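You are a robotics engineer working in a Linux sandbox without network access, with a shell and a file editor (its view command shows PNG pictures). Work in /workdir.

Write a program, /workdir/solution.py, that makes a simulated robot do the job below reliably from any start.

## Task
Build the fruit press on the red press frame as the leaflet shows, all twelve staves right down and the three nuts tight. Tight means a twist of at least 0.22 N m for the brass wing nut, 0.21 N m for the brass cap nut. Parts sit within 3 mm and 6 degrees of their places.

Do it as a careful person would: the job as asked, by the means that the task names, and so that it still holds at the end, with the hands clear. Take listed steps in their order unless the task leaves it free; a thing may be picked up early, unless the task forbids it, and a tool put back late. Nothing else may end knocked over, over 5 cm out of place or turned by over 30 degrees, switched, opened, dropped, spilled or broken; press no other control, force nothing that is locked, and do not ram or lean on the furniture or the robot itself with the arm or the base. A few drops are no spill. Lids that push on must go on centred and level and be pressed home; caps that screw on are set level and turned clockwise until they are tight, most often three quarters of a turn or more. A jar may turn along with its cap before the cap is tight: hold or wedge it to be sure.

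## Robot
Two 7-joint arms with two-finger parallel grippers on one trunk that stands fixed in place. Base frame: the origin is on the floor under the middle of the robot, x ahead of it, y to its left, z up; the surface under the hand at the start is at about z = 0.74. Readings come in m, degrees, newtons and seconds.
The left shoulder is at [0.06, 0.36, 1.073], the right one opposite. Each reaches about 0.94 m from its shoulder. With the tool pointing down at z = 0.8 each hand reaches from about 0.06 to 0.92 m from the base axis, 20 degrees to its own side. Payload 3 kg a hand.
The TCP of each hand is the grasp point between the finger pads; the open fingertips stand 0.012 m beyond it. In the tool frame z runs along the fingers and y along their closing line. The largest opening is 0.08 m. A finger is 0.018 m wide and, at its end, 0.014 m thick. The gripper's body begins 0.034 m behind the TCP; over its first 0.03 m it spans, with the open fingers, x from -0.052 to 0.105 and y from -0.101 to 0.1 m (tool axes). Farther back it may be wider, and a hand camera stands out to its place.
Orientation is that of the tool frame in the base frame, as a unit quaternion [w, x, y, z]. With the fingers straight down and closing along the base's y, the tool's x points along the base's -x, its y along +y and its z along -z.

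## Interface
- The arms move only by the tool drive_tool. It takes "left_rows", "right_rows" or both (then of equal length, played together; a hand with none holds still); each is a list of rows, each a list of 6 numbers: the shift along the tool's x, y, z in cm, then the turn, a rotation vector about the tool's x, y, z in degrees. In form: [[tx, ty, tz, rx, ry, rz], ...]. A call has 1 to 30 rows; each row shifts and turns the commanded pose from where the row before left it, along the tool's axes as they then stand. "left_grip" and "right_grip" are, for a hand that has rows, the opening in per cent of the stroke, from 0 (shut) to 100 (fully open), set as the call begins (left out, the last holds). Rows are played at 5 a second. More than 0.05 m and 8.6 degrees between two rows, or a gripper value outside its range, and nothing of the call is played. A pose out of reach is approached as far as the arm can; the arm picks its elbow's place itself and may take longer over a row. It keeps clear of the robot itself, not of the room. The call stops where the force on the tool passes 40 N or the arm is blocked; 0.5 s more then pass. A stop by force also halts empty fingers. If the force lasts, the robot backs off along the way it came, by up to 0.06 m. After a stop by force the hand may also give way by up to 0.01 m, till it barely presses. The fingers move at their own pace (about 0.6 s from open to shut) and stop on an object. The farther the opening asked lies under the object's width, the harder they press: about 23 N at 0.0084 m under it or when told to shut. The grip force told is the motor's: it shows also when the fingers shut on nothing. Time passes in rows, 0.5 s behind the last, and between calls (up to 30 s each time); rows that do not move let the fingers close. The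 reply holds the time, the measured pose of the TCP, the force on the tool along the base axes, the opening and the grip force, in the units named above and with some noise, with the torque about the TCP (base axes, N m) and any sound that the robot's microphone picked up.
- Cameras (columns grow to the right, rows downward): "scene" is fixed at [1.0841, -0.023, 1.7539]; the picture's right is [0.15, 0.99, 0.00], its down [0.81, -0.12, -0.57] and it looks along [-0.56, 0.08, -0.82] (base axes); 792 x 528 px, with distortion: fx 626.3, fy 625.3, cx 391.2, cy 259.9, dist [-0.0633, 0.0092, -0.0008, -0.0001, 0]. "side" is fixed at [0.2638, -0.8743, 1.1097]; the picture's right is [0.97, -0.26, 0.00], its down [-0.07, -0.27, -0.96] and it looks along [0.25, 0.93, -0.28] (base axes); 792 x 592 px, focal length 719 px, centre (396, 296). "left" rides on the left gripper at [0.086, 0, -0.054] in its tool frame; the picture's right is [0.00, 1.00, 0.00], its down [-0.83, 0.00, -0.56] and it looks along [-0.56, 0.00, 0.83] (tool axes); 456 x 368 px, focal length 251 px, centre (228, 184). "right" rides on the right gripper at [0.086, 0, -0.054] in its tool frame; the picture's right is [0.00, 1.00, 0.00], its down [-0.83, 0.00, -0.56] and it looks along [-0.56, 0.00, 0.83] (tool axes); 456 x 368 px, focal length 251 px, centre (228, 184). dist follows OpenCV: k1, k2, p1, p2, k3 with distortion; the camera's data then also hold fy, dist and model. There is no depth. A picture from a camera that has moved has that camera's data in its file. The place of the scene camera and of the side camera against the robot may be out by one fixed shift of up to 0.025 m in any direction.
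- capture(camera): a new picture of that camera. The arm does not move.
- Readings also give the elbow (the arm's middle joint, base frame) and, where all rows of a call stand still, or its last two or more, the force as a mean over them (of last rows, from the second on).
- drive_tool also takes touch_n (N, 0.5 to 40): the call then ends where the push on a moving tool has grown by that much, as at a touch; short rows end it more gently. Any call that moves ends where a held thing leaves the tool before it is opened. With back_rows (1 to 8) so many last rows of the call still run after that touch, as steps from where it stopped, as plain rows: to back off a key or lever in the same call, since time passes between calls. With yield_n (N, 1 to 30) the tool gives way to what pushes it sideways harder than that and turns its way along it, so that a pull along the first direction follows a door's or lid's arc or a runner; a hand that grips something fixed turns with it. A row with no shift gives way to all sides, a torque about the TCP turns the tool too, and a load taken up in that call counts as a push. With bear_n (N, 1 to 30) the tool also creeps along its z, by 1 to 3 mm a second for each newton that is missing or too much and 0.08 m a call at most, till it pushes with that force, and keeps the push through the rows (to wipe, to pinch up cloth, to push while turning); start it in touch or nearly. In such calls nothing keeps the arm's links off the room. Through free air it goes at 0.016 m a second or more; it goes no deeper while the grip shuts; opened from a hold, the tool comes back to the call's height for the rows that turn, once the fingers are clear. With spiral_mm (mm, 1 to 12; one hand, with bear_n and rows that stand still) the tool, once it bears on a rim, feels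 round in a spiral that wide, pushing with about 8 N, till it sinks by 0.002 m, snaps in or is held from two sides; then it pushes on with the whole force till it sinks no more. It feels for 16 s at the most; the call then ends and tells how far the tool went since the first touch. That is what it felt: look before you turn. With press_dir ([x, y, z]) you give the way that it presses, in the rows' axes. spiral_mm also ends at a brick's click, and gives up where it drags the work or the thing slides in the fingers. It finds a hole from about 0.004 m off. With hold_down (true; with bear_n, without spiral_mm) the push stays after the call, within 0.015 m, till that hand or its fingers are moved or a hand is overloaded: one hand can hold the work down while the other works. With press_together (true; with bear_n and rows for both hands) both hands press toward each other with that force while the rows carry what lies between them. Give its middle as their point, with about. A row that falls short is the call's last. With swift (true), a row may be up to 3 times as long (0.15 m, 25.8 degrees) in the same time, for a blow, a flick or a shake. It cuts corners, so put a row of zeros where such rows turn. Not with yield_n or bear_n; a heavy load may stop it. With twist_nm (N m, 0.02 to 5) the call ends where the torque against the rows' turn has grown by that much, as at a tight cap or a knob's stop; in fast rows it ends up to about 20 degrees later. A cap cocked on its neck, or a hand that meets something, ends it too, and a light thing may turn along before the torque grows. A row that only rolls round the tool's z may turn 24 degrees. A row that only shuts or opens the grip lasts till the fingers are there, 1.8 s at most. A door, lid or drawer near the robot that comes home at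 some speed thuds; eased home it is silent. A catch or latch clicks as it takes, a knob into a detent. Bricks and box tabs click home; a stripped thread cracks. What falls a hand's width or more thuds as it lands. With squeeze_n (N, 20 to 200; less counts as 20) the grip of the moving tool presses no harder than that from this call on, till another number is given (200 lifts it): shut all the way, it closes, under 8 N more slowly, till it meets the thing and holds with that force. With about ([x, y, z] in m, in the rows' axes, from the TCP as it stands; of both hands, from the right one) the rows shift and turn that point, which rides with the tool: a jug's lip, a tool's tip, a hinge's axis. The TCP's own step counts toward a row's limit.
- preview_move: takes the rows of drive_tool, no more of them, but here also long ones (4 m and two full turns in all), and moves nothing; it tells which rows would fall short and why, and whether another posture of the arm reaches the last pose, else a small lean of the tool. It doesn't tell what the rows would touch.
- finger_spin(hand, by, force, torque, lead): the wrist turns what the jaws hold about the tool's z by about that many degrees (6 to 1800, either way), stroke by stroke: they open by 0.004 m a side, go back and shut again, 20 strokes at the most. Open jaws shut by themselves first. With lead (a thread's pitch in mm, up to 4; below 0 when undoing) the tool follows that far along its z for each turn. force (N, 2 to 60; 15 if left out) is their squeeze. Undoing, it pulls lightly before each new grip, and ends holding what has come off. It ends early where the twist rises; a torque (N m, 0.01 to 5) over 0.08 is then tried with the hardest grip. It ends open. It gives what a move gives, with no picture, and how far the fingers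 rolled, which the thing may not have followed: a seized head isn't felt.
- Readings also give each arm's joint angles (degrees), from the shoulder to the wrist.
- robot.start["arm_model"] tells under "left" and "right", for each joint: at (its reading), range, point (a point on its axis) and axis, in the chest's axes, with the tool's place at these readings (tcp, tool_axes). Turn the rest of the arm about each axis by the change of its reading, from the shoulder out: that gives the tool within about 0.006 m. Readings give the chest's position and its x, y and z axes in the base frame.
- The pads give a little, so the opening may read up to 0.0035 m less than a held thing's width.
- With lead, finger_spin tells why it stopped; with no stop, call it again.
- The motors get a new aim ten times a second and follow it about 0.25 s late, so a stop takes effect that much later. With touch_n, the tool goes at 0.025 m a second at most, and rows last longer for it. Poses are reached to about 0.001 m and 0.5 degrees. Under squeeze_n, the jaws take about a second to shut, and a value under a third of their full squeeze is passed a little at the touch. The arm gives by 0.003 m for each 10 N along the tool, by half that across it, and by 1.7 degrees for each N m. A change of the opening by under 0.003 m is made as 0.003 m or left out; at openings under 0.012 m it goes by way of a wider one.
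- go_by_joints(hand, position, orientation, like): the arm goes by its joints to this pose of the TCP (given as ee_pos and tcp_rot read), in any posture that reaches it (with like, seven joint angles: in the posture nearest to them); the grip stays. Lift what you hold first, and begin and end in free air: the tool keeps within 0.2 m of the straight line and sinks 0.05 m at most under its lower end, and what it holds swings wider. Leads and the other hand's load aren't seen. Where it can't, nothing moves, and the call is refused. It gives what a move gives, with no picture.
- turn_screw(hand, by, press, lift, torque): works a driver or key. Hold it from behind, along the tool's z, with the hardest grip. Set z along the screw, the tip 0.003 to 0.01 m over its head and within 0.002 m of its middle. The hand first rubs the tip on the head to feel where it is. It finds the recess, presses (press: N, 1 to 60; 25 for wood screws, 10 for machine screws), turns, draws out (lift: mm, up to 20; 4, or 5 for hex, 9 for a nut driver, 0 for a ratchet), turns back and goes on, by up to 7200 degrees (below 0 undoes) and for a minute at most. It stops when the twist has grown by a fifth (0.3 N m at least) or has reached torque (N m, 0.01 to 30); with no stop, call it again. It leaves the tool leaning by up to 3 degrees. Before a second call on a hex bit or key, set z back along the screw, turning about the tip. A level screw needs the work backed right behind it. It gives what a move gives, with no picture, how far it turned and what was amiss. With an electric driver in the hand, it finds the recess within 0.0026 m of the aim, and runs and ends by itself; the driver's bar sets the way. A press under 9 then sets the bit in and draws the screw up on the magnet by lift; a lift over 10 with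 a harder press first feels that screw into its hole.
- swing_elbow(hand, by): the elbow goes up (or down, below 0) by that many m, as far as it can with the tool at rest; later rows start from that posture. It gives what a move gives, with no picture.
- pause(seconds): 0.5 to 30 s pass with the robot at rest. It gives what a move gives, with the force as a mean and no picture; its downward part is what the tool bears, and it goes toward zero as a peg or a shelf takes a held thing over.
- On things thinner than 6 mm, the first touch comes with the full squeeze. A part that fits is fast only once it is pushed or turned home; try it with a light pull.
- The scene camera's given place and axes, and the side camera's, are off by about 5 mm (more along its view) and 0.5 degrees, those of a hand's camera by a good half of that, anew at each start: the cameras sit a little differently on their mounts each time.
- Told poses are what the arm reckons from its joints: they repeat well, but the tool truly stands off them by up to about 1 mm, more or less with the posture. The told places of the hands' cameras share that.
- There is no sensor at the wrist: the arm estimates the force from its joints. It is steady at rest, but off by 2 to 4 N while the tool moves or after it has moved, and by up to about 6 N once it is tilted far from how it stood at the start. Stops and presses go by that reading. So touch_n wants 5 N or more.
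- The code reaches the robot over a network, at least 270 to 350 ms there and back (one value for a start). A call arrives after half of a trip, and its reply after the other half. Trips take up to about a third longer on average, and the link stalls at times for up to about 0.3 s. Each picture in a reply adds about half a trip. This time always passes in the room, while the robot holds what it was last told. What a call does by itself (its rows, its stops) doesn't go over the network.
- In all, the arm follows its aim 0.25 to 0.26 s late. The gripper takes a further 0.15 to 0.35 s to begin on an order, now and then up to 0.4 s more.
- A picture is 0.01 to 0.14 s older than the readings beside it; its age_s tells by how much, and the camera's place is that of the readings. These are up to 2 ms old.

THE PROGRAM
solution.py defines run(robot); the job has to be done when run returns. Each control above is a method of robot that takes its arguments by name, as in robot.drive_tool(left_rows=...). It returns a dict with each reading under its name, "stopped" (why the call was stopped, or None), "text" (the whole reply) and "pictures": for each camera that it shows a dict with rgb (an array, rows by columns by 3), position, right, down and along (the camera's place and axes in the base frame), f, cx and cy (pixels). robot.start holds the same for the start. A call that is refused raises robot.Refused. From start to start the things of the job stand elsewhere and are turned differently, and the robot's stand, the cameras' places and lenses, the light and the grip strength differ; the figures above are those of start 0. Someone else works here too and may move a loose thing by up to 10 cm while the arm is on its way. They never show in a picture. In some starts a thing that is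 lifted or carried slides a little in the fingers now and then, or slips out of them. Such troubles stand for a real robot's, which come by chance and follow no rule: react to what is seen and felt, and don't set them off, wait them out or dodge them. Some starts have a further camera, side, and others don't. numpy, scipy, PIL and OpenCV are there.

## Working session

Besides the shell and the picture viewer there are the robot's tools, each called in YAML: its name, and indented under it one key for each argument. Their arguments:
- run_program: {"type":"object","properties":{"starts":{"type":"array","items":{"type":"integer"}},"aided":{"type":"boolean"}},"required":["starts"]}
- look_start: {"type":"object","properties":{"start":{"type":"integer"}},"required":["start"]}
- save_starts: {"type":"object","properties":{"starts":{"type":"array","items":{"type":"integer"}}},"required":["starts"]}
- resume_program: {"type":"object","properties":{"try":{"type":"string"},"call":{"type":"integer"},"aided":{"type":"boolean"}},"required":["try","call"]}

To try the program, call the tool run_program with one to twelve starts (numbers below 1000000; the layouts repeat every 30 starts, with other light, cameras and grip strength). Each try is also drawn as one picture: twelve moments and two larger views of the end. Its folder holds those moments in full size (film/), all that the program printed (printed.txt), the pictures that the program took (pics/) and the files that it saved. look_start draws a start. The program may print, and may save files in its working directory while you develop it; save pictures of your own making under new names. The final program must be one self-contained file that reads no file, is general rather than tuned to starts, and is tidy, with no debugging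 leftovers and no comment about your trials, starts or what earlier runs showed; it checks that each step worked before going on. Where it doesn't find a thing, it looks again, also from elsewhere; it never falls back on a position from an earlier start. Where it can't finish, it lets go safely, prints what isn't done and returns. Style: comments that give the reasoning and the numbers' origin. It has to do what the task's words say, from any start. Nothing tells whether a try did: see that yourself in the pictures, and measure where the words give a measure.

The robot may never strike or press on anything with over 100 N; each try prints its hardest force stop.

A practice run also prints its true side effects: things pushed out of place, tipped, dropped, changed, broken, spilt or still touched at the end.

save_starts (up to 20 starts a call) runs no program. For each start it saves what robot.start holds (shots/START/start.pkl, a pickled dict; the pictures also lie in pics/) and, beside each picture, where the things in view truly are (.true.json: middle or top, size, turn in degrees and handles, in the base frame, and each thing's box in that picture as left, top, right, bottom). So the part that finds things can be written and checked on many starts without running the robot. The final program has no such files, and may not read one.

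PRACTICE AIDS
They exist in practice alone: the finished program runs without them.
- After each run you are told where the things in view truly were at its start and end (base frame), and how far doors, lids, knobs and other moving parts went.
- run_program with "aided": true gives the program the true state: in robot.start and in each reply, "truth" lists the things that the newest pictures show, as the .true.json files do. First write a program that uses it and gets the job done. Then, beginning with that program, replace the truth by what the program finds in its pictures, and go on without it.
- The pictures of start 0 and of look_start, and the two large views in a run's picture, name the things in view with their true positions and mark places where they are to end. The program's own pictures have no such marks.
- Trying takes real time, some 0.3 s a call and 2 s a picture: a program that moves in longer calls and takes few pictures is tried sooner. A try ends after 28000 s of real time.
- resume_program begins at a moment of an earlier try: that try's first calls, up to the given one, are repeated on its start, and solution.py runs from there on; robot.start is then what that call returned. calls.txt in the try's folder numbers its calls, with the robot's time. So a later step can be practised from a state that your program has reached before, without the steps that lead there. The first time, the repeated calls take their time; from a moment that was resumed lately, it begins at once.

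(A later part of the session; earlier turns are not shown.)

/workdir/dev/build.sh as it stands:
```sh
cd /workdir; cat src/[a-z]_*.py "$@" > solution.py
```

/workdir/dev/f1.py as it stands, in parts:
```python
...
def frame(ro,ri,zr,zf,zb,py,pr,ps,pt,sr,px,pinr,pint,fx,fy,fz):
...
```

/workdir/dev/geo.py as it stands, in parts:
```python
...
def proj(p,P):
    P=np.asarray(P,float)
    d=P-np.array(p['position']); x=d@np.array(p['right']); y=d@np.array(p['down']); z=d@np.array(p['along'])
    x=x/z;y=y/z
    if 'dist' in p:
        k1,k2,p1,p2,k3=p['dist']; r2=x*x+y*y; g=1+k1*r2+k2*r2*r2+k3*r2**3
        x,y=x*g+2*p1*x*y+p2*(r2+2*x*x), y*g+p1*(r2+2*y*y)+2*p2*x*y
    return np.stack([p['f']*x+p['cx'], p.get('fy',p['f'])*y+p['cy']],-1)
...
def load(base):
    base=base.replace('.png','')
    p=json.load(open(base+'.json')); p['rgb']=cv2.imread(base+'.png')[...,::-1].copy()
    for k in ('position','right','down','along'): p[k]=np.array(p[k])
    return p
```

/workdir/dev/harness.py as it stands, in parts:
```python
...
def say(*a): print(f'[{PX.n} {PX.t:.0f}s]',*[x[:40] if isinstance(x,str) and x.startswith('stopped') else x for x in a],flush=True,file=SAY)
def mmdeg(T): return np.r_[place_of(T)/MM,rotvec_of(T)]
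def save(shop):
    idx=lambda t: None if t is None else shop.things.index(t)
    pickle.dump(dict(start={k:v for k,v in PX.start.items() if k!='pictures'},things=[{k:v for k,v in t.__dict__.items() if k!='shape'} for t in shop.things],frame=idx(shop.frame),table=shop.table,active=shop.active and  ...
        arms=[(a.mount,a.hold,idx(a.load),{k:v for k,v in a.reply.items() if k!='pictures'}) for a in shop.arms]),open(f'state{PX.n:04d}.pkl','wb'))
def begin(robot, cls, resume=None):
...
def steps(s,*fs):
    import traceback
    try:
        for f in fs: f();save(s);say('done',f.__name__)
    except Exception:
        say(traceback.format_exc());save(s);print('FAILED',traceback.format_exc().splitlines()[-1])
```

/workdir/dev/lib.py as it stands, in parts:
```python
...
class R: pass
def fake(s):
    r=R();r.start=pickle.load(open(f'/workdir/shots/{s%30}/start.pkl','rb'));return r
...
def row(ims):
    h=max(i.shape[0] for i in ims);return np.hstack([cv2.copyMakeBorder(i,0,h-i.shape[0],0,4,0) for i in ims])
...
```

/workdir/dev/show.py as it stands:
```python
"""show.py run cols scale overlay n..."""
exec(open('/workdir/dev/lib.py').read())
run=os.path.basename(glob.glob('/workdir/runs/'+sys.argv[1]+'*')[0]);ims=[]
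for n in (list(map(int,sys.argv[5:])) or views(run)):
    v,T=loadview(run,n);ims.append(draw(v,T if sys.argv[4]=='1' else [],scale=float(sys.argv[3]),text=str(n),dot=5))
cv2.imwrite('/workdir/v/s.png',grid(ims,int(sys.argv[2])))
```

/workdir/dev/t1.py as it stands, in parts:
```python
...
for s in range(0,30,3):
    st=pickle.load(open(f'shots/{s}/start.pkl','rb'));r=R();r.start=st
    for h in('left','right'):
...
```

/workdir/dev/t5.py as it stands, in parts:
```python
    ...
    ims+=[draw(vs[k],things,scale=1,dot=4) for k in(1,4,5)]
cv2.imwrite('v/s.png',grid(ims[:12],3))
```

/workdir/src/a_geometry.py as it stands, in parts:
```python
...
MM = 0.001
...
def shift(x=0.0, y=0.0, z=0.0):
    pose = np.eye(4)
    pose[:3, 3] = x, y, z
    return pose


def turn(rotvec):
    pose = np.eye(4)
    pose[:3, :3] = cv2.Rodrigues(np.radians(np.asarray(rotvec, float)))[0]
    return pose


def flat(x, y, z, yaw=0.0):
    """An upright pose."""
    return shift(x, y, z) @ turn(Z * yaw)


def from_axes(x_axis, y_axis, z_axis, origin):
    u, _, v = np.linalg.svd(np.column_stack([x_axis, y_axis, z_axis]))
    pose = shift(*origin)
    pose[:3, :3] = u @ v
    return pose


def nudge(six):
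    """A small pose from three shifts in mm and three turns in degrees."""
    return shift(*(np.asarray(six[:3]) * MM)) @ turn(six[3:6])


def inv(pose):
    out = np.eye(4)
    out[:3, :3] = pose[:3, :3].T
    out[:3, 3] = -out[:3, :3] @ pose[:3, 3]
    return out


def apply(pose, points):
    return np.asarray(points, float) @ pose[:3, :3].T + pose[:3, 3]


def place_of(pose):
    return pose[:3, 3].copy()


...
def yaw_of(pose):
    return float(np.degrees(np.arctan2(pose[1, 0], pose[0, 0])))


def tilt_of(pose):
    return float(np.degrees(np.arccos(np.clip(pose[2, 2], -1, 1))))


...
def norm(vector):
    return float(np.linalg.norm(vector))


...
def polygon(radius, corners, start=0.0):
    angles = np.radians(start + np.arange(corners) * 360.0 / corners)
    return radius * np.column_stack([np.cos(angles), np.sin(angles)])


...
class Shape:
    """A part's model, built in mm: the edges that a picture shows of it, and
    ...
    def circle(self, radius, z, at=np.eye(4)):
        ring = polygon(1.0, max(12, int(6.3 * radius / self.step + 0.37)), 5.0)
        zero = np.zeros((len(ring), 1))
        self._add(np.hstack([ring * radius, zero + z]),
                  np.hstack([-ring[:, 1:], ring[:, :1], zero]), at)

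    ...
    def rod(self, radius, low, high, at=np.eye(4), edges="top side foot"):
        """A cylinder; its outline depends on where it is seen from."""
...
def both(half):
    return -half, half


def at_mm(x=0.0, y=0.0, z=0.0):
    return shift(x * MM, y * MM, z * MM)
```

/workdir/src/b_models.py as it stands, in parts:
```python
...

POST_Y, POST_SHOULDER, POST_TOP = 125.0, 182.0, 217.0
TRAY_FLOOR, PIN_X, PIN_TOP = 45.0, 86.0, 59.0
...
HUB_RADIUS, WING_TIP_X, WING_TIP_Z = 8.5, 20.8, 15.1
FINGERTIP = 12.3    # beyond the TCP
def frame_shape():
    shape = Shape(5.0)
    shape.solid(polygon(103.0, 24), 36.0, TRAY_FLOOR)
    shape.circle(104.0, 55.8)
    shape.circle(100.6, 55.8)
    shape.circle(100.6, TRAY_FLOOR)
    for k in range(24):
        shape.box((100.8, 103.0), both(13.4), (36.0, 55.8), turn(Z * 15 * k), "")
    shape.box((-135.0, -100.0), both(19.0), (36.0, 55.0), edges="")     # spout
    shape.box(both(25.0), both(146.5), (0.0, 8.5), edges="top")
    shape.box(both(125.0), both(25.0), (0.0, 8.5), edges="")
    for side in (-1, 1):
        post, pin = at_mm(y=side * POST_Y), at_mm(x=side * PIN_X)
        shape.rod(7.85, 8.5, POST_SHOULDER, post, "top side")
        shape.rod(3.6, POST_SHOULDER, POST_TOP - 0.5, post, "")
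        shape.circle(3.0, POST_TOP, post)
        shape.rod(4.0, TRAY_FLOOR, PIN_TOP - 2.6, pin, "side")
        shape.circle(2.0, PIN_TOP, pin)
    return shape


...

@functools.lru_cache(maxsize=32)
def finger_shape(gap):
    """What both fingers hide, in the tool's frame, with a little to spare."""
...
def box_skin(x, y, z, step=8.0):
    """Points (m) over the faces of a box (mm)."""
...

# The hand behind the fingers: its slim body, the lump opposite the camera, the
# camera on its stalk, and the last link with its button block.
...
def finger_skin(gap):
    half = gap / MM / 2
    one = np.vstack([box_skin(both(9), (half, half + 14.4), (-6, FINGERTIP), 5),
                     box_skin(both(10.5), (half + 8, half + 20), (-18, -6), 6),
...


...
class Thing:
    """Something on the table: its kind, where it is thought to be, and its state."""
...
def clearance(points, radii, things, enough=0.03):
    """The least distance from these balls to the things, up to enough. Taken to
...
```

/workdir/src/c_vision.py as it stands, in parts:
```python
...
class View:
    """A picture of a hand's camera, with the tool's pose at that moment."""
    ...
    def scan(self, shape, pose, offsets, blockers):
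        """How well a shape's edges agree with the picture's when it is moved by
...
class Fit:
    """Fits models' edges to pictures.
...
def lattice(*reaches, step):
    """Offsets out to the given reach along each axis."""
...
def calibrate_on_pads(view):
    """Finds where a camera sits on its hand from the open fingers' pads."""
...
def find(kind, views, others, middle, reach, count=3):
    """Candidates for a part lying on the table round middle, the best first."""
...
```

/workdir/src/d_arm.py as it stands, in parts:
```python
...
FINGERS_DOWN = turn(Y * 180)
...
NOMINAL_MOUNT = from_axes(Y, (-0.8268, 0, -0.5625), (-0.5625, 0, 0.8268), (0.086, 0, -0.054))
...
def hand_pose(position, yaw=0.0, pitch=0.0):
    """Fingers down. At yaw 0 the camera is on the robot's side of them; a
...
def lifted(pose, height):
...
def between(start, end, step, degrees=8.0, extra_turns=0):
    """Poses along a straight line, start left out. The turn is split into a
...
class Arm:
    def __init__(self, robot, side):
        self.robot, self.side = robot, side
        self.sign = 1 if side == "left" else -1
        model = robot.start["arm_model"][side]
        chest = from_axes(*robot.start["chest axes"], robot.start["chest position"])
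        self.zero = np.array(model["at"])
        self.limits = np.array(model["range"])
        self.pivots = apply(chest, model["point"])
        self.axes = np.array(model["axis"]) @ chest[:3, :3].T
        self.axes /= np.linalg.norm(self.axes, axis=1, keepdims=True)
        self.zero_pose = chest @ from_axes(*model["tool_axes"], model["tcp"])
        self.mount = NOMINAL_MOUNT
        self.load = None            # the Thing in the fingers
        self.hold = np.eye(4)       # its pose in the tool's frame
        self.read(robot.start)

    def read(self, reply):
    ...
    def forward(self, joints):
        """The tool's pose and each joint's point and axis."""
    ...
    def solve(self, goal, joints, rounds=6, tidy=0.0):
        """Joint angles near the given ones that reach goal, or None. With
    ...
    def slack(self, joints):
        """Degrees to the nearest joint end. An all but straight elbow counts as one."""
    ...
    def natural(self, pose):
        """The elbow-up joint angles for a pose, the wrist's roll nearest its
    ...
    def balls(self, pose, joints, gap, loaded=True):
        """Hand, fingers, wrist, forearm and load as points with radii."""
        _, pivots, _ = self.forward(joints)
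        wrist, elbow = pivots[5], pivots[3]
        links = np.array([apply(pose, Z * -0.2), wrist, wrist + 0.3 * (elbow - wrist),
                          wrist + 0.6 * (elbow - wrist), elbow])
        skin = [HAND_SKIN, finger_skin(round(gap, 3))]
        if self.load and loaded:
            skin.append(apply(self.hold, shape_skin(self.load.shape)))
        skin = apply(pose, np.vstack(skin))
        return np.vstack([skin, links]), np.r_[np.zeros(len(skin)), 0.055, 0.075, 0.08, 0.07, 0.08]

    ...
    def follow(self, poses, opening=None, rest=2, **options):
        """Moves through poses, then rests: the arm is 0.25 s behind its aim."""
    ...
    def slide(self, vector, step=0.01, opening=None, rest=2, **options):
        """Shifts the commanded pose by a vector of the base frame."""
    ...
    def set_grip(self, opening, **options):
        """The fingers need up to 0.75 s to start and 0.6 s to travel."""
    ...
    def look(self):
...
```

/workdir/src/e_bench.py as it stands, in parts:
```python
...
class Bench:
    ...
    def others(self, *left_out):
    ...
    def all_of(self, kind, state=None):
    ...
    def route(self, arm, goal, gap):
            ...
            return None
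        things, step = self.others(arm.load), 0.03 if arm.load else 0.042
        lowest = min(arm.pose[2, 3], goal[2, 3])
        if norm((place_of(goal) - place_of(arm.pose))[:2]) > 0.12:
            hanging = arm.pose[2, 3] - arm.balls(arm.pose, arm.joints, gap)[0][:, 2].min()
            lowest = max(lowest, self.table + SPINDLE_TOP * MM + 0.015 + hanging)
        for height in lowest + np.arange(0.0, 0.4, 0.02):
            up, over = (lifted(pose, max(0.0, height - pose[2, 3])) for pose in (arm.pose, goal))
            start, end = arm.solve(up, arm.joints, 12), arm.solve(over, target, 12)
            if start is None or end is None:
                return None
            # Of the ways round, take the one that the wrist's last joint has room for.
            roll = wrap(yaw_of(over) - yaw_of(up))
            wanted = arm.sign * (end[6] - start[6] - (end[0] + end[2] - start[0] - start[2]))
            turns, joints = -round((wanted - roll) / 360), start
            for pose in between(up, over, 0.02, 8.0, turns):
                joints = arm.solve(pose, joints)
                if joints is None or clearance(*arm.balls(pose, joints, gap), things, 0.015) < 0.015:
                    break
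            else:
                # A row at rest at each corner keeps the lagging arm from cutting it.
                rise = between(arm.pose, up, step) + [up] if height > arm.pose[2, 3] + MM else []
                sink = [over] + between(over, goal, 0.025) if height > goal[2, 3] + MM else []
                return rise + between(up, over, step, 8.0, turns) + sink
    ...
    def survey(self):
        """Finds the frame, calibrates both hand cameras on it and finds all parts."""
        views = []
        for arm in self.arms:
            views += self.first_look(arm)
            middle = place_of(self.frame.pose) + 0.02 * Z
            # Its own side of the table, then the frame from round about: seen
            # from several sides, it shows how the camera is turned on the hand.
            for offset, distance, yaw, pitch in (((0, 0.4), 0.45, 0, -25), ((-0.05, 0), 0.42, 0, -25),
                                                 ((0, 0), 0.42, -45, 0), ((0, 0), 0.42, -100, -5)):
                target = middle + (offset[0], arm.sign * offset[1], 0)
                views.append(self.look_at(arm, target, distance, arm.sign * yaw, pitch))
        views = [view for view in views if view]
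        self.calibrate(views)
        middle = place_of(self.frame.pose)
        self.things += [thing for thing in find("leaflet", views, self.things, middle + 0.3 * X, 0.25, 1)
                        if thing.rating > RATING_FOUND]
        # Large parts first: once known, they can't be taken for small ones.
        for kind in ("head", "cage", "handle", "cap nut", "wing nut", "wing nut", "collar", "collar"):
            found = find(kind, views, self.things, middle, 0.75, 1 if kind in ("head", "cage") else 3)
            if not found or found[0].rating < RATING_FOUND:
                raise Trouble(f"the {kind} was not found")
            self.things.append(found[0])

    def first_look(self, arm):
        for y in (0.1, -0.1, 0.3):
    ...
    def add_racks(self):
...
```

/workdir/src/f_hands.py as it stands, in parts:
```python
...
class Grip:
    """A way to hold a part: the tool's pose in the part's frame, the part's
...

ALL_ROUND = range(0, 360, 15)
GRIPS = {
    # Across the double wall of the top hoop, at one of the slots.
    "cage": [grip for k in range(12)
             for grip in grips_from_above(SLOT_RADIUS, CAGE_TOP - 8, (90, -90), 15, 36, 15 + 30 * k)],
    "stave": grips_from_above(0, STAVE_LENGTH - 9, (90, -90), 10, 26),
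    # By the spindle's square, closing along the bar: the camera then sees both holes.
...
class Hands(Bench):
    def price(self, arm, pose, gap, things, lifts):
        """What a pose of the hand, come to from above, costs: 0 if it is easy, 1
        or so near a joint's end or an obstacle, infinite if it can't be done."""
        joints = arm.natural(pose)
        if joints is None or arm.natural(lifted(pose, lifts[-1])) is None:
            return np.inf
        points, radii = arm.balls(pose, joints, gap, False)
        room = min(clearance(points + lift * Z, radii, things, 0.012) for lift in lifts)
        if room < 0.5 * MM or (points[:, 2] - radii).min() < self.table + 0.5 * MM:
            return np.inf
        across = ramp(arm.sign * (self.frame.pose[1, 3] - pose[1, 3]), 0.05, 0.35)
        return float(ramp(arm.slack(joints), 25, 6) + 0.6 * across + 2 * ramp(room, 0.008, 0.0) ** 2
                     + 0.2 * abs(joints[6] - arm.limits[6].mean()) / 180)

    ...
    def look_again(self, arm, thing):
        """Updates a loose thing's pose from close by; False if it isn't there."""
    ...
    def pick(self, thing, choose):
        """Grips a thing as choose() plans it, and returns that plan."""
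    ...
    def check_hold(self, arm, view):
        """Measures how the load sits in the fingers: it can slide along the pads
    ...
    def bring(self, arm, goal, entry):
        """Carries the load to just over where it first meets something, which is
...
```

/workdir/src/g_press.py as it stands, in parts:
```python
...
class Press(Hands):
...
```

View /workdir/v/s.png

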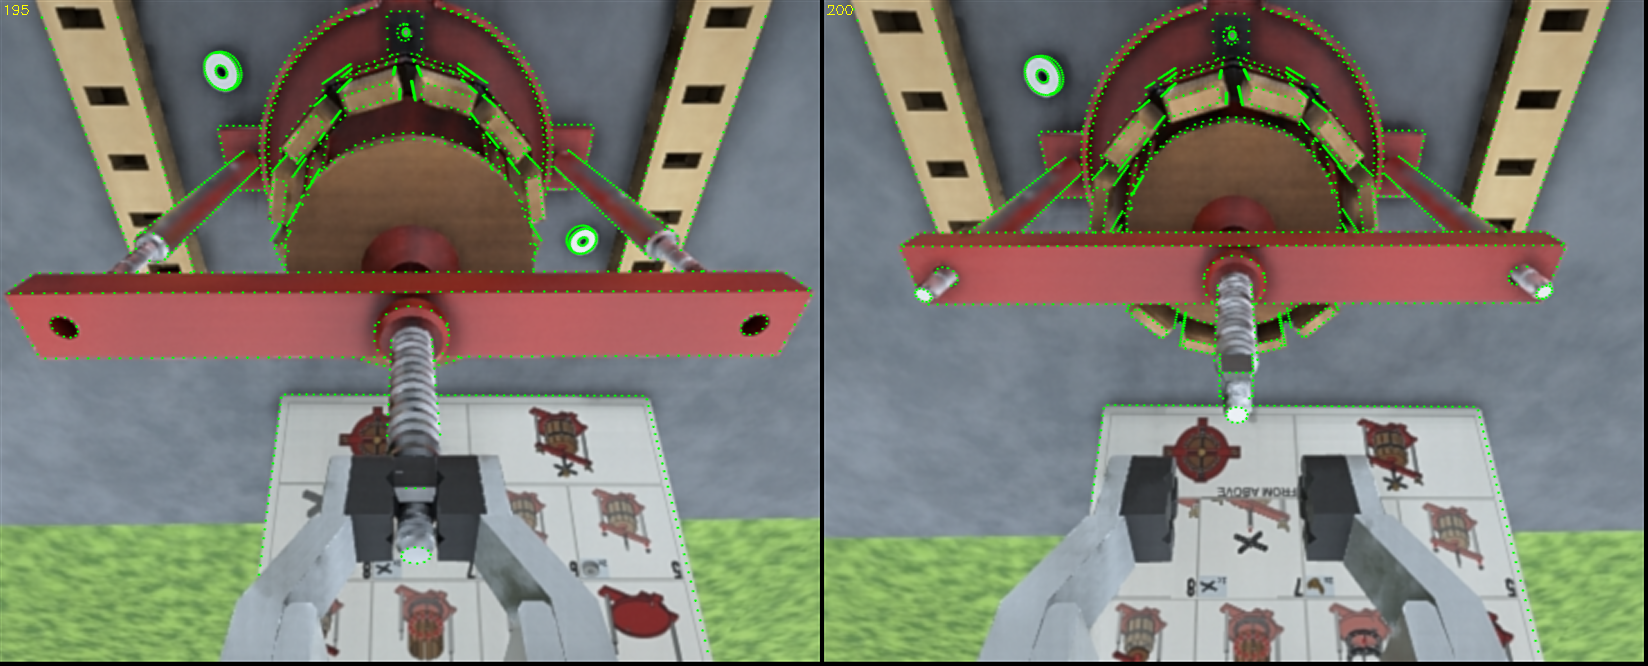

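```bash
cd /workdir; python3 - <<'E'
s=open('/workdir/src/b_models.py').read()
s=s.replace('POST_Y, POST_SHOULDER, POST_TOP = 125.0, 182.0, 217.0','POST_Y, POST_SHOULDER, POST_TOP = 125.0, 184.0, 217.0').replace('shape.rod(7.85, 8.5, POST_SHOULDER, post, "top side")','shape.rod(7.85, 8.5, POST_SHOULDER - 2, post, "top side")').replace('shape.rod(3.6, POST_SHOULDER, POST_TOP - 0.5','shape.rod(3.6, POST_SHOULDER - 2, POST_TOP - 0.5')
open('/workdir/src/b_models.py','w').write(s)
s=open('/workdir/src/e_bench.py').read()
a=s.index("            start, end = arm.solve(up");b=s.index("            for pose in between(up, over, 0.02")
s=s[:a]+'''            start = joints = arm.solve(up, arm.joints, 12)
            for pose in between(up, over, 0.1, 20.0):
                joints = None if joints is None else arm.solve(pose, joints, 8)
            if joints is None:
                continue
            # Of the ways round, take the one that the wrist's last joint has room for.
            turns, joints = round(arm.roll_sign * (target[6] - joints[6]) / 360), start
'''+s[b:]
s=s.replace('''            self.things.append(found[0])
''','''            self.things.append(found[0])
        self.known_top = np.array([place_of(thing.pose)[:2] for thing in self.things[2:]], np.float32)
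''')
open('/workdir/src/e_bench.py','w').write(s)
s=open('/workdir/src/d_arm.py').read()
s=s.replace('''        self.mount = NOMINAL_MOUNT
''','''        self.roll_sign = np.sign(self.axes[6] @ self.zero_pose[:3, 2])
        self.mount = NOMINAL_MOUNT
''')
open('/workdir/src/d_arm.py','w').write(s)
s=open('/workdir/src/f_hands.py').read()
s=s.replace('''ALL_ROUND =''','''def grip_on_wing_tips(lean, camera):
    """For a wing nut on its side, whose y is up. The hand leans toward the nut's
    top, with its camera on that side (1) or on the other one (-1)."""
    cos, sin = np.cos(np.radians(lean)), np.sin(np.radians(lean))
    along, ahead = -(cos * Y + sin * Z), camera * (cos * Z - sin * Y)
    back = (FINGERTIP * cos + 9 * abs(sin) + 1.5 - HUB_RADIUS) / cos
    pose = from_axes(ahead, np.cross(along, ahead), along, (WING_TIP_Z * Z - back * along) * MM)
    return Grip(pose, 2 * WING_TIP_X * MM, 0.054)


ALL_ROUND =''')
s=s.replace("+ 0.2 * abs(joints[6] - arm.limits[6].mean()) / 180)","+ (0.2 * abs(joints[6] - arm.limits[6].mean()) + 0.4 * abs(joints[4])) / 180)")
open('/workdir/src/f_hands.py','w').write(s)
s=open('/workdir/src/g_press.py').read()
s+='''
    def stand_wing_nut(self, nut):
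        side = np.sign(nut.pose[1, 3] - self.frame.pose[1, 3])
        spot = apply(self.frame.pose, (-0.03, side * 0.36, 0))
        goals = [flat(*spot, yaw) @ at_mm(z=HUB_RADIUS * np.sin(np.radians(18))) @ turn(X * 18) for yaw in range(0, 360, 30)]
        plan = self.pick(nut, lambda: self.plan(nut, [grip_on_wing_tips(20, 1), grip_on_wing_tips(48, -1)], goals))
        arm = plan.arm
        arm.slide(0.03 * Z, 0.01)
        self.check_hold(arm, arm.look())
        self.bring(arm, plan.goal, 0.0)
        say('joints', arm.joints, arm.natural(arm.pose), arm.force)
        arm.follow(between(arm.pose, lifted(plan.goal @ inv(arm.hold), 0.0005), 0.002))
        say('down', mmdeg(inv(plan.goal) @ nut.pose), arm.force)
        arm.load = None
        arm.set_grip(0.06)
        arm.look()
        arm.slide(0.05 * Z, 0.015)
        nut.pose = plan.goal @ turn(X * -18)
        nut.pose = flat(*place_of(nut.pose)[:2], self.table, yaw_of(nut.pose))
        self.look_again(arm, nut)
'''
open('/workdir/src/g_press.py','w').write(s)
E
cat > dev/m1.py <<'E'
def run(robot):
    s=begin(robot,Press,('009_start2',187))
    def nuts():
        for n in s.all_of('wing nut'): s.stand_wing_nut(n); save(s)
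    steps(s,s.set_head,s.set_collars,nuts)
E
sh dev/build.sh dev/harness.py dev/m1.py; cat > dev/last.sh <<'E'
cd /workdir; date; cat $(ls -d runs/* | tail -1)/say.txt | cut -c1-${1:-170}
E
```

```text
(no output)
```

resume_program:
  try: "009_start2"
  call: 187
  aided: true

```text
start 2: the program ran to its end; ended at 518 s after 13 calls; force stops 0; side effects: none; picture: runs/011_start2/film.png
truly, at the start (base frame, m): black hoop cage middle [0.586, 0.357, 0.784], turned -11.0 degrees; beech stave middle [0.36, 0.165, 0.804], turned -90.0 degrees; beech stave middle [0.406, 0.165, 0.804], turned -90.0 degrees; beech stave middle [0.452, 0.165, 0.804], turned -90.0 degrees; beech stave middle [0.498, 0.165, 0.804], turned -90.0 degrees; beech stave middle [0.544, 0.165, 0.804], turned -90.0 degrees; beech stave middle [0.59, 0.165, 0.804], turned -90.0 degrees; beech stave middle [0.36, -0.265, 0.804], turned -90.0 degrees; beech stave middle [0.406, -0.265, 0.804], turned -90.0 degrees; beech stave middle [0.452, -0.265, 0.804], turned -90.0 degrees; beech stave middle [0.498, -0.265, 0.804], turned -90.0 degrees; beech stave middle [0.544, -0.265, 0.804], turned -90.0 degrees; beech stave middle [0.59, -0.265, 0.804], turned -90.0 degrees; press head middle [0.607, -0.501, 0.812], turned -86.0 degrees; steel collar middle [0.572, 0.109, 0.744], turned -179.0 degrees; steel collar middle [0.439, -0.185, 0.744], turned -82.0 degrees
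truly, at the end (base frame, m): black hoop cage middle [0.5, -0.05, 0.829], turned -90.0 degrees; beech stave middle [0.454, -0.004, 0.845], turned -135.0 degrees; beech stave middle [0.483, 0.014, 0.845], turned -165.0 degrees; beech stave middle [0.517, 0.014, 0.845], turned -15.0 degrees; beech stave middle [0.547, -0.004, 0.845], turned 135.0 degrees; beech stave middle [0.564, -0.033, 0.845], turned -75.0 degrees; beech stave middle [0.564, -0.068, 0.845], turned -105.0 degrees; beech stave middle [0.453, -0.097, 0.845], turned -45.0 degrees; beech stave middle [0.483, -0.114, 0.845], turned -15.0 degrees; beech stave middle [0.517, -0.114, 0.845], turned -165.0 degrees; beech stave middle [0.546, -0.097, 0.845], turned 45.0 degrees; beech stave middle [0.437, -0.067, 0.845], turned -75.0 degrees; beech stave middle [0.437, -0.033, 0.845], turned -105.0 degrees; press head middle [0.501, -0.05, 0.954], turned -90.0 degrees; steel collar middle [0.572, 0.109, 0.744], turned -179.0 degrees; steel collar middle [0.439, -0.185, 0.744], turned -82.0 degrees
FAILED <run_path>.Trouble: no hand can take the collar to its place
```

```bash
sh /workdir/dev/last.sh
```

```text
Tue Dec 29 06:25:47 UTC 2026
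[187 0s] pick head right price 0.12 yaw 4 -> 0
[189 492s] look_again head moved [-0.23 -0.06  0.35 -0.04 -0.07  0.04] e0.88 c0.67
[192 498s] grasp [-0.16 -0.3  -0.74  0.01 -0.17  0.03] gap 0.0097 [-0.5  1.8  2.5]
[193 500s] lifted [ 0.4  1.5 -6.1] [-0.14  0.27  0.08]
[195 507s] hold head [ 0.21 -0.36 -0.11 -0.03 -0.22  0.01] sd [0.12 0.06 0.07 0.03 0.06 0.02] match 0.87 n 396 gap 0.0097
[197 513s] lowered [ 0.05 -1.96 -0.2  -0.43  0.23  0.07] [-0.3 -1.9  3.9] None
[200 518s] look_again head moved [ 0.43  0.56 -0.24  0.14 -0.12 -0.06] e0.86 c0.82
[200 518s] head [ 0.48 -1.41 -0.44 -0.3   0.11  0.01]
[200 518s] done set_head
[200 518s] Traceback (most recent call last):
  File "solution.py", line 1419, in steps
    for f in fs: f();save(s);say('done',f.__name__)
                 ~^^
  File "solution.py", line 1352, in set_collars
    plan = self.pick(collar, lambda: self.plan(collar, GRIPS["collar"], [seat @ turn(Z * yaw) for yaw in ALL_ROUND]))
  File "solution.py", line 1246, in pick
    raise Trouble(f"no hand can take the {thing.kind} to its place")
<run_path>.Trouble: no hand can take the collar to its place
```

```bash
cd /workdir; cat >> dev/lib.py <<'E'
def loadstate(run,n=None):
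    f=sorted(glob.glob(f'/workdir/runs/{run}*/state*.pkl'))[-1] if n is None else glob.glob(f'/workdir/runs/{run}*/state{n:04d}.pkl')[0]
    d=pickle.load(open(f,'rb'));r=R();r.start=d['start'];shop=Press(r);shop.things=[]
    for t in d['things']:
        o=Thing(t['kind'],t['pose']); o.__dict__.update(t); shop.things.append(o)
    shop.frame=shop.things[d['frame']]; shop.table=d['table']; shop.active=shop.arms[d['active']=='right']
    for a,(m,h,l,r) in zip(shop.arms,d['arms']):
        a.mount,a.hold,a.load=m,h,None if l is None else shop.things[l]; a.read(r)
    return shop
def blame(s,arm,pose,gap,thing,lifts=(0,.02,.05)):
    q=arm.natural(pose)
    if q is None: return 'reach'
    P,r=arm.balls(pose,q,gap,False);c=[(round(min(clearance(P+l*Z,r,[t]) for l in lifts)*1000,1),t.kind) for t in s.others(thing)]
    return sorted(c)[:2],round(arm.slack(q)),round(((P[:,2]-r).min()-s.table)*1000,1)
E
cat > dev/t7.py <<'E'
exec(open('/workdir/dev/lib.py').read())
s=loadstate('011')
for c in s.all_of('collar'):
    print(place_of(c.pose)-place_of(s.frame.pose))
    for g in GRIPS['collar'][::2]: print(round(yaw_of(c.pose@g.pose@FINGERS_DOWN)),blame(s,s.arms[1],c.pose@g.pose,g.opening,c))
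E
python3 dev/t7.py; sed -n 7,11p runs/011_start2/log.txt | cut -c1-200
```

```text
[ 0.073  0.159 -0.001]
-1 ([(-54.7, 'head'), (-54.0, 'frame')], 49, np.float64(0.2))
29 ([(-54.7, 'head'), (-53.5, 'frame')], 49, np.float64(0.2))
59 ([(-54.7, 'head'), (-51.9, 'frame')], 49, np.float64(0.2))
89 ([(-54.7, 'head'), (-51.3, 'frame')], 49, np.float64(0.2))
119 ([(-54.7, 'head'), (-50.9, 'frame')], 49, np.float64(0.2))
149 ([(-54.7, 'head'), (-50.6, 'frame')], 49, np.float64(0.2))
179 ([(-54.7, 'head'), (-50.5, 'frame')], 49, np.float64(0.2))
-151 ([(-54.7, 'head'), (-50.4, 'frame')], 44, np.float64(0.2))
-121 ([(-54.9, 'frame'), (-54.7, 'head')], 10, np.float64(0.2))
-91 reach
-61 ([(-54.7, 'frame'), (-54.7, 'head')], 20, np.float64(0.2))
-31 ([(-54.7, 'head'), (-54.4, 'frame')], 49, np.float64(0.2))
[-0.061 -0.135  0.   ]
0 ([(-6.0, 'head'), (-5.0, 'stave')], 26, np.float64(1.1))
30 ([(-5.9, 'head'), (-0.9, 'frame')], 26, np.float64(1.1))
60 ([(-5.9, 'head'), (-1.0, 'frame')], 26, np.float64(1.1))
90 ([(-5.9, 'frame'), (-5.9, 'head')], 26, np.float64(1.1))
120 ([(-5.9, 'head'), (-4.5, 'stave')], 26, np.float64(1.1))
150 ([(-6.0, 'head'), (-4.6, 'stave')], 26, np.float64(1.1))
180 ([(-6.0, 'head'), (-5.5, 'frame')], 26, np.float64(1.1))
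-150 ([(-5.9, 'head'), (-3.0, 'stave')], 16, np.float64(1.1))
-120 reach
-90 ([(-5.9, 'frame'), (-5.9, 'head')], 12, np.float64(1.1))
-60 ([(-5.9, 'head'), (-4.5, 'stave')], 26, np.float64(1.1))
-30 ([(-6.0, 'head'), (-4.6, 'stave')], 26, np.float64(1.1))
194 507.2 drive_tool {'right_rows': 29} [0.5006, -0.0506, 1.0691] gap 0.0097 F [1.3, -0.4, -2.5] T [0.02, 0.26, 0.17] None | []
195 507.2 capture {'camera': 'right'} None gap None F None T None None | []
196 509.5 drive_tool {'right_rows': 5} [0.5004, -0.05, 1.054] gap 0.0097 F [1.2, -0.5, -3.5] T [0.06, 0.29, 0.25] None | []
197 512.6 drive_tool {'right_rows': 11, 'touch_n': 10} [0.5015, -0.0495, 1.0169] gap 0.0097 F [-0.3, -1.9, 3.9] T [0.23, 0.28, 0.15] None | []
198 515.8 drive_tool {'right_rows': 5, 'right_grip': 37.5} [0.5015, -0.0495, 1.0169] gap 0.0298 F [0.6, -1.6, 1.0] T [0.15, 0.28, 0.15] None | []
```

```bash
cd /workdir
cat > dev/t8.py <<'E'
exec(open('/workdir/dev/lib.py').read())
import geo
ims=[]
for s,cam,h in((0,'side','right'),(0,'scene','right'),(0,'scene','left')):
    r=fake(s);a=Arm(r,h);p=geo.load(f'shots/{s}/pics/000_{cam}.png');sc=2.2
    c=geo.proj(p,apply(a.pose,Z*-.15));o=c-(130,170)
    im=cv2.warpAffine(p['rgb'][...,::-1].copy(),np.array([[sc,0,-o[0]*sc],[0,sc,-o[1]*sc]]),(int(260*sc),int(340*sc)),flags=cv2.INTER_CUBIC)
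    if cam=='side':
        for z in range(0,-320,-20):
            for x in range(-120,121,20):
                q=(geo.proj(p,apply(a.pose,np.array([x,0,z])*MM))-o)*sc;cv2.circle(im,tuple(int(v) for v in q),2 if x%100 and z%100 else 3,(0,0,255) if x==0 or z%100==0 else (0,255,0),-1)
    P,rad=a.balls(a.pose,a.joints,.08)
    for pt,ra in zip(P[-5:],rad[-5:]):
        q=(geo.proj(p,pt)-o)*sc;cv2.circle(im,tuple(int(v) for v in q),int(ra*p['f']/norm(pt-p['position'])*sc),(255,0,0),1)
    ims.append(im)
cv2.imwrite('v/s.png',row(ims))
E
cd dev; sed -i "s#f'shots/#f'/workdir/shots/#; s#'v/s.png'#'/workdir/v/s.png'#" t8.py; python3 t8.py
```

```text
(no output)
```

View /workdir/v/s.png

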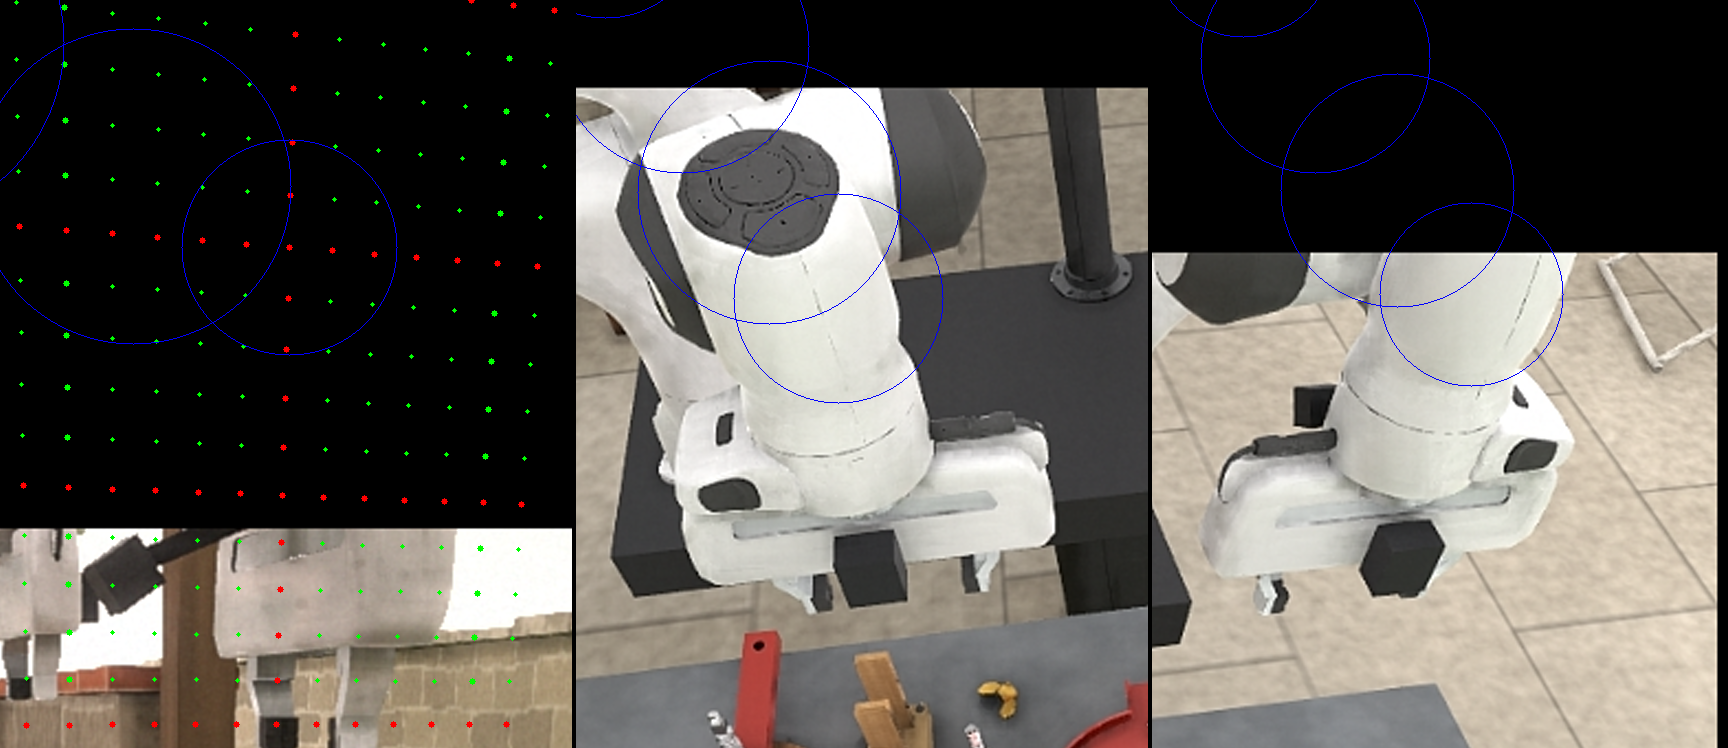

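```bash
cd /workdir; python3 - <<'E'
s=open('/workdir/src/b_models.py').read()
a=s.index('# The hand behind');b=s.index('@functools.lru_cache(maxsize=32)\ndef finger_skin')
s=s[:a]+'''def hand_skin(side):
    """The hand behind the fingers: its slim body, the lump opposite the camera,
    the camera on its stalk, and the round last link, whose button block stands
    out aslant toward the arm's own side (1 left, -1 right)."""
    link = [np.column_stack([polygon(45 * MM, 30), np.full(30, z * MM)]) for z in range(-160, -99, 10)]
    block = apply(turn(Z * (180 - 45 * side)), box_skin((40, 89), both(25), (-152, -106)))
    return np.vstack([
        box_skin(both(20), both(101), (-44, -34)), box_skin(both(24), both(102), (-80, -46)),
        box_skin(both(28), both(102), (-130, -84), 10), box_skin((-52, -24), both(20), (-96, -45)),
        box_skin((68, 106), both(18), (-74, -35)), box_skin((30, 68), both(8), (-100, -66)), block, *link])


'''+s[b:]
open('/workdir/src/b_models.py','w').write(s)
s=open('/workdir/src/d_arm.py').read()
a=s.index("        _, pivots, _ = self.forward(joints)");b=s.index("        if self.load and loaded")
s=s[:a]+'''        _, pivots, axes = self.forward(joints)
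        wrist, elbow = pivots[5], pivots[3]
        # The forearm holds the wrist from the right, with a dome on that side.
        dome = -0.06 * np.sign(self.axes[5, 1]) * axes[5]
        links = np.array([apply(pose, Z * -0.2), apply(pose, Z * -0.25), (apply(pose, Z * -0.21) + wrist) / 2,
                          wrist, wrist + dome, wrist + dome + 0.25 * (elbow - wrist),
                          wrist + 0.6 * (elbow - wrist), elbow])
        skin = [self.skin, finger_skin(round(gap, 3))]
'''+s[b:]
s=s.replace("0.055, 0.075, 0.08, 0.07, 0.08]","0.048, 0.048, 0.052, 0.054, 0.054, 0.06, 0.07, 0.08]").replace("        self.mount = NOMINAL_MOUNT\n","        self.skin = hand_skin(self.sign)\n        self.mount = NOMINAL_MOUNT\n")
open('/workdir/src/d_arm.py','w').write(s)
E
cat > dev/layouts.py <<'E'
exec(open('/workdir/dev/lib.py').read())
import geo
out={}
for n in range(30):
    r=fake(n);s=Press(r);T={}
    for f in glob.glob(f'/workdir/shots/{n}/pics/*.true.json'):
        j=json.load(open(f));j=j if isinstance(j,list) else [v for v in j.values() if isinstance(v,list)][0]
        for t in j: T[t['name'],tuple(t['centre'])]=t
    st=np.array([t['centre'] for t in T.values() if 'stave' in t['name']]);c=np.array([st[:,0].max()-.09 if len(st)<12 else st[:,0].mean()+.025,(st[:,1].max()+st[:,1].min())/2,.74]);c[:2]=np.round(c[:2]/.05)*.05
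    s.frame=Thing('frame',flat(*c),'fixed');s.things.append(s.frame);s.add_racks();V=[]
    for a in s.arms: v=View(r.start['pictures'][a.side],a);calibrate_on_pads(v);V.append(v)
    for cam in('scene','side'):
        p=r.start['pictures'].get(cam)
        if p is None: continue
        p=dict(p)
        if 'dist' in p: K=np.array([[p['f'],0,p['cx']],[0,p.get('fy',p['f']),p['cy']],[0,0,1]]);K2=K.copy();K2[1,1]=p['f'];p['rgb']=cv2.undistort(p['rgb'],K,np.array(p['dist']),None,K2)
        a=R();a.pose=from_axes(p['right'],p['down'],p['along'],p['position']);a.gap=.08;a.mount=np.eye(4);v=View(p,a);v.fingers=Shape(1)
        o=lattice(.035,.035,0,step=.0015);sc=v.scan(s.frame.shape,inv(v.camera)@s.frame.pose,o,[])[0];a.mount=m=shift(*-o[sc.argmax()])
        f=Fit([(v,t.shape,lambda x,t=t:inv(v.tool@m@nudge(x))@t.pose,[]) for t in s.things[2:]],[15,15,15,.7,.7,.7],(5,4,3,2,1.5));a.mount=m@nudge(f.x)
        if f.match>.4 and cam=='scene': V.append(v)
    for t in T.values():
        k={'black hoop cage':'cage','press head':'head','steel collar':'collar'}.get(t['name'])
        if k: s.things.append(Thing(k,flat(*t['centre'][:2],.74,[v for kk,v in t.items() if 'turn' in kk or 'yaw' in kk][0])))
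    msg=[]
    for k in['leaflet']+['head']*(not s.all_of('head'))+['cage']*(not s.all_of('cage'))+['handle','cap nut','wing nut','wing nut']+['collar']*(2-len(s.all_of('collar'))):
        best=None
        for v in V:
            F=find(k,[v],s.things,c+(.3*X if k=='leaflet' else 0),.25 if k=='leaflet' else .7,2)
            if F and (best is None or F[0].rating>best.rating): best=F[0]
        if best and best.rating>.5: s.things.append(best)
        else: msg.append(k)
    out[n]=[(t.kind,t.pose,t.state) for t in s.things]
    print(n,c[:2],'missing',msg,*[f"{t.kind[:3]}({(t.pose[0,3]-c[0])*1e3:.0f},{(t.pose[1,3]-c[1])*1e3:.0f}{'U' if t.kind=='wing nut' and tilt_of(t.pose)<9 else ''})" for t in s.things if t.kind in('leaflet','wing nut','collar')],flush=True)
pickle.dump(out,open('/workdir/dev/layouts.pkl','wb'))
E
cd dev; python3 layouts.py 2>&1 | tail -32
```

```text
0 [0.55 0.  ] missing [] col(-148,109) col(147,-48) lea(249,83) win(-217,62) win(-169,-117)
1 [ 0.65 -0.15] missing [] col(-132,-113) col(-209,-219) lea(244,-118) win(-136,-2) win(-169,143U)
2 [ 0.5  -0.05] missing [] col(72,159) col(-61,-135) lea(265,66) win(-192,124) win(-142,-62)
3 [ 0.6 -0.1] missing [] col(-69,292) col(-191,60) lea(213,1) win(-156,-63) win(-192,251)
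4 [ 0.5  -0.05] missing [] col(92,-80) col(-72,127) lea(206,6) win(-161,82) win(-168,-134)
5 [ 0.55 -0.05] missing ['handle'] col(-116,149) col(-156,-143) lea(258,-71) win(-125,80) win(-189,-37)
6 [ 0.55 -0.1 ] missing [] col(-29,259) col(107,-125) lea(209,-21) win(-112,110) win(-103,-67U)
7 [ 0.55 -0.05] missing ['handle'] col(109,124) col(-130,151) lea(247,-34) win(-60,-146) win(-198,108)
8 [0.6 0. ] missing [] col(-130,120) col(-72,-116) lea(235,-80) win(-157,-92) win(-201,73)
9 [ 0.55 -0.15] missing [] col(168,131) col(-187,43) lea(223,-61) win(-128,42) win(-108,-65U)
10 [0.5 0. ] missing ['handle'] col(-148,77) col(-210,236) lea(269,-83) win(-178,-126) win(-183,-25)
11 [0.55 0.  ] missing [] col(-185,-58) col(-122,-117) lea(161,-59) win(-128,85) win(-185,-156)
12 [0.45 0.  ] missing [] col(-148,150) col(131,-63) lea(243,-64) win(-150,-145) win(-208,197)
13 [0.45 0.05] missing [] col(187,62) col(-167,18) lea(259,-78) win(-94,-100) win(-130,138)
14 [ 0.6 -0.1] missing [] col(112,65) col(-119,54) lea(166,22) win(-184,26) win(-183,-114)
15 [ 0.5 -0.1] missing [] col(-109,49) col(-165,27) lea(227,53) win(-115,-87) win(-96,116U)
16 [0.5  0.05] missing [] col(-162,21) col(150,-113) lea(228,-139) win(-118,-58) win(-201,223)
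17 [0.55 0.  ] missing [] col(-67,97) col(66,-147) lea(217,-140) win(-98,-95) win(-200,34U)
18 [ 0.45 -0.1 ] missing ['cap nut'] col(-128,81) lea(215,1) win(-190,82) win(-206,-106) col(-530,433)
19 [ 0.6 -0.2] missing [] col(168,-50) col(-112,-121) lea(248,137) win(-188,-60) win(-103,67)
20 [ 0.55 -0.15] missing [] col(-115,36) col(-164,-60) lea(251,86) win(-151,-134) win(-122,134)
21 [ 0.5 -0.1] missing [] col(-217,-73) col(-213,-216) lea(167,-77) win(-91,133) win(-204,-129U)
22 [ 0.45 -0.15] missing ['wing nut'] col(-139,-78) col(111,-128) lea(193,14) win(-160,36)
23 [ 0.55 -0.1 ] missing [] col(-129,56) col(-82,-85) lea(224,17) win(-119,-40) win(-167,110)
24 [0.5 0. ] missing [] col(-165,-37) col(-223,50) lea(178,39) win(-76,112) win(-132,-145U)
25 [0.6 0. ] missing [] col(-236,-130) col(102,117) lea(170,-57) win(-145,42U) win(-93,-111)
26 [ 0.6 -0.1] missing ['cap nut'] col(7,308) col(-107,-120) lea(218,-16) win(-158,142) win(-190,-144)
27 [ 0.5 -0.1] missing ['wing nut'] col(-126,33) col(-125,96) lea(209,-8) win(-105,-123)
28 [0.6  0.05] missing [] col(-122,88) col(-92,148) lea(262,-115) win(-168,-88) win(-198,-0)
29 [ 0.6  -0.05] missing ['wing nut'] col(-208,-200) col(117,-87) lea(218,-15) win(-179,-6)
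```

```bash
cd /workdir; cat >> dev/lib.py <<'E'
def layout(n):
    s=Press(fake(n));s.things=[Thing(*t) for t in pickle.load(open('/workdir/dev/layouts.pkl','rb'))[n] if t[1][0,3]>.05];s.frame=s.things[2];return s
def advance(s,stage):
    cage,head=s.all_of('cage')[0],s.all_of('head')[0]
    if stage>=1: cage.pose=s.frame.pose@at_mm(z=45)@turn(Z*90)
    if stage>=2:
        for k,t in enumerate(s.all_of('stave')): t.pose=cage.pose@turn(Z*(15+30*k))@at_mm(x=66)
    if stage>=3: head.pose=s.frame.pose@at_mm(z=142)@turn(Z*90)
E
cat > dev/t9.py <<'E'
exec(open('/workdir/dev/lib.py').read())
def poses(t):
    lying=tilt_of(t.pose)>45
    c=apply(t.pose,Z*.012) if lying else place_of(t.pose)
    yaws=range(0,360,10) if t.kind=='collar' else yaw_of(t.pose)+np.arange(0,360,45 if lying else 90)
    for lean in(0,12,-12,22,-22,35,48):
        h=12.3*np.cos(np.radians(lean))+9*abs(np.sin(np.radians(lean)))+1
        for k,y in enumerate(yaws):
            p=hand_pose((c[0],c[1],.74+h*MM),y,-lean);yield lean,k,shift(*(-p[:3,2]*[1,1,0]*.008))@p
for n in range(int(sys.argv[1]),30,2):
    res={}
    for stage in(0,2,3):
        s=layout(n);advance(s,stage)
        for i,t in enumerate(s.things):
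            if t.kind in('collar','wing nut'):
                best={};O=s.others(t)
                for lean,k,p in poses(t):
                    if best.get(abs(lean),-9)>=8 or (lean and best.get(0,0)>=8): continue
                    for a in s.arms:
                        P=apply(p,np.vstack([a.skin,finger_skin(.04 if t.kind=='collar' else .05)]))
                        if P[:,2].min()<.7405: continue
                        c=min(clearance(P+l*Z,P[:,0]*0,O,.008) for l in(0,.02,.05))*1000
                        if c>max(0,best.get(abs(lean),-9)):
                            q=a.natural(p)
                            if q is None: continue
                            P,r=a.balls(p,q,.04);c=min(c,clearance(P[-8:],r[-8:],O,.008)*1000);best[abs(lean)]=max(best.get(abs(lean),-9),c)
                b=max(best.items(),key=lambda e:min(e[1],6)-e[0]*.05) if best else (0,-1)
                res.setdefault((i,t.kind[:3],*np.round((place_of(t.pose)-place_of(s.frame.pose))[:2]*1000).astype(int).tolist()),[]).append(f'{b[1]:.0f}@{b[0]}' if b[1]>0 else '-')
    print(n,*[f'{k[1]}{k[2:]}:{"/".join(v)}' for k,v in res.items() if v[0]!='8@0'],flush=True)
E
export OMP_NUM_THREADS=1 OPENBLAS_NUM_THREADS=1; (python3 dev/t9.py 0 > v/a.txt &  python3 dev/t9.py 1 > v/b.txt; wait); sort -n v/a.txt v/b.txt
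```

```text
Still running in the background as job /tmp/bash_jobs.1000/1a9acfb17669 (pid 2671).
```

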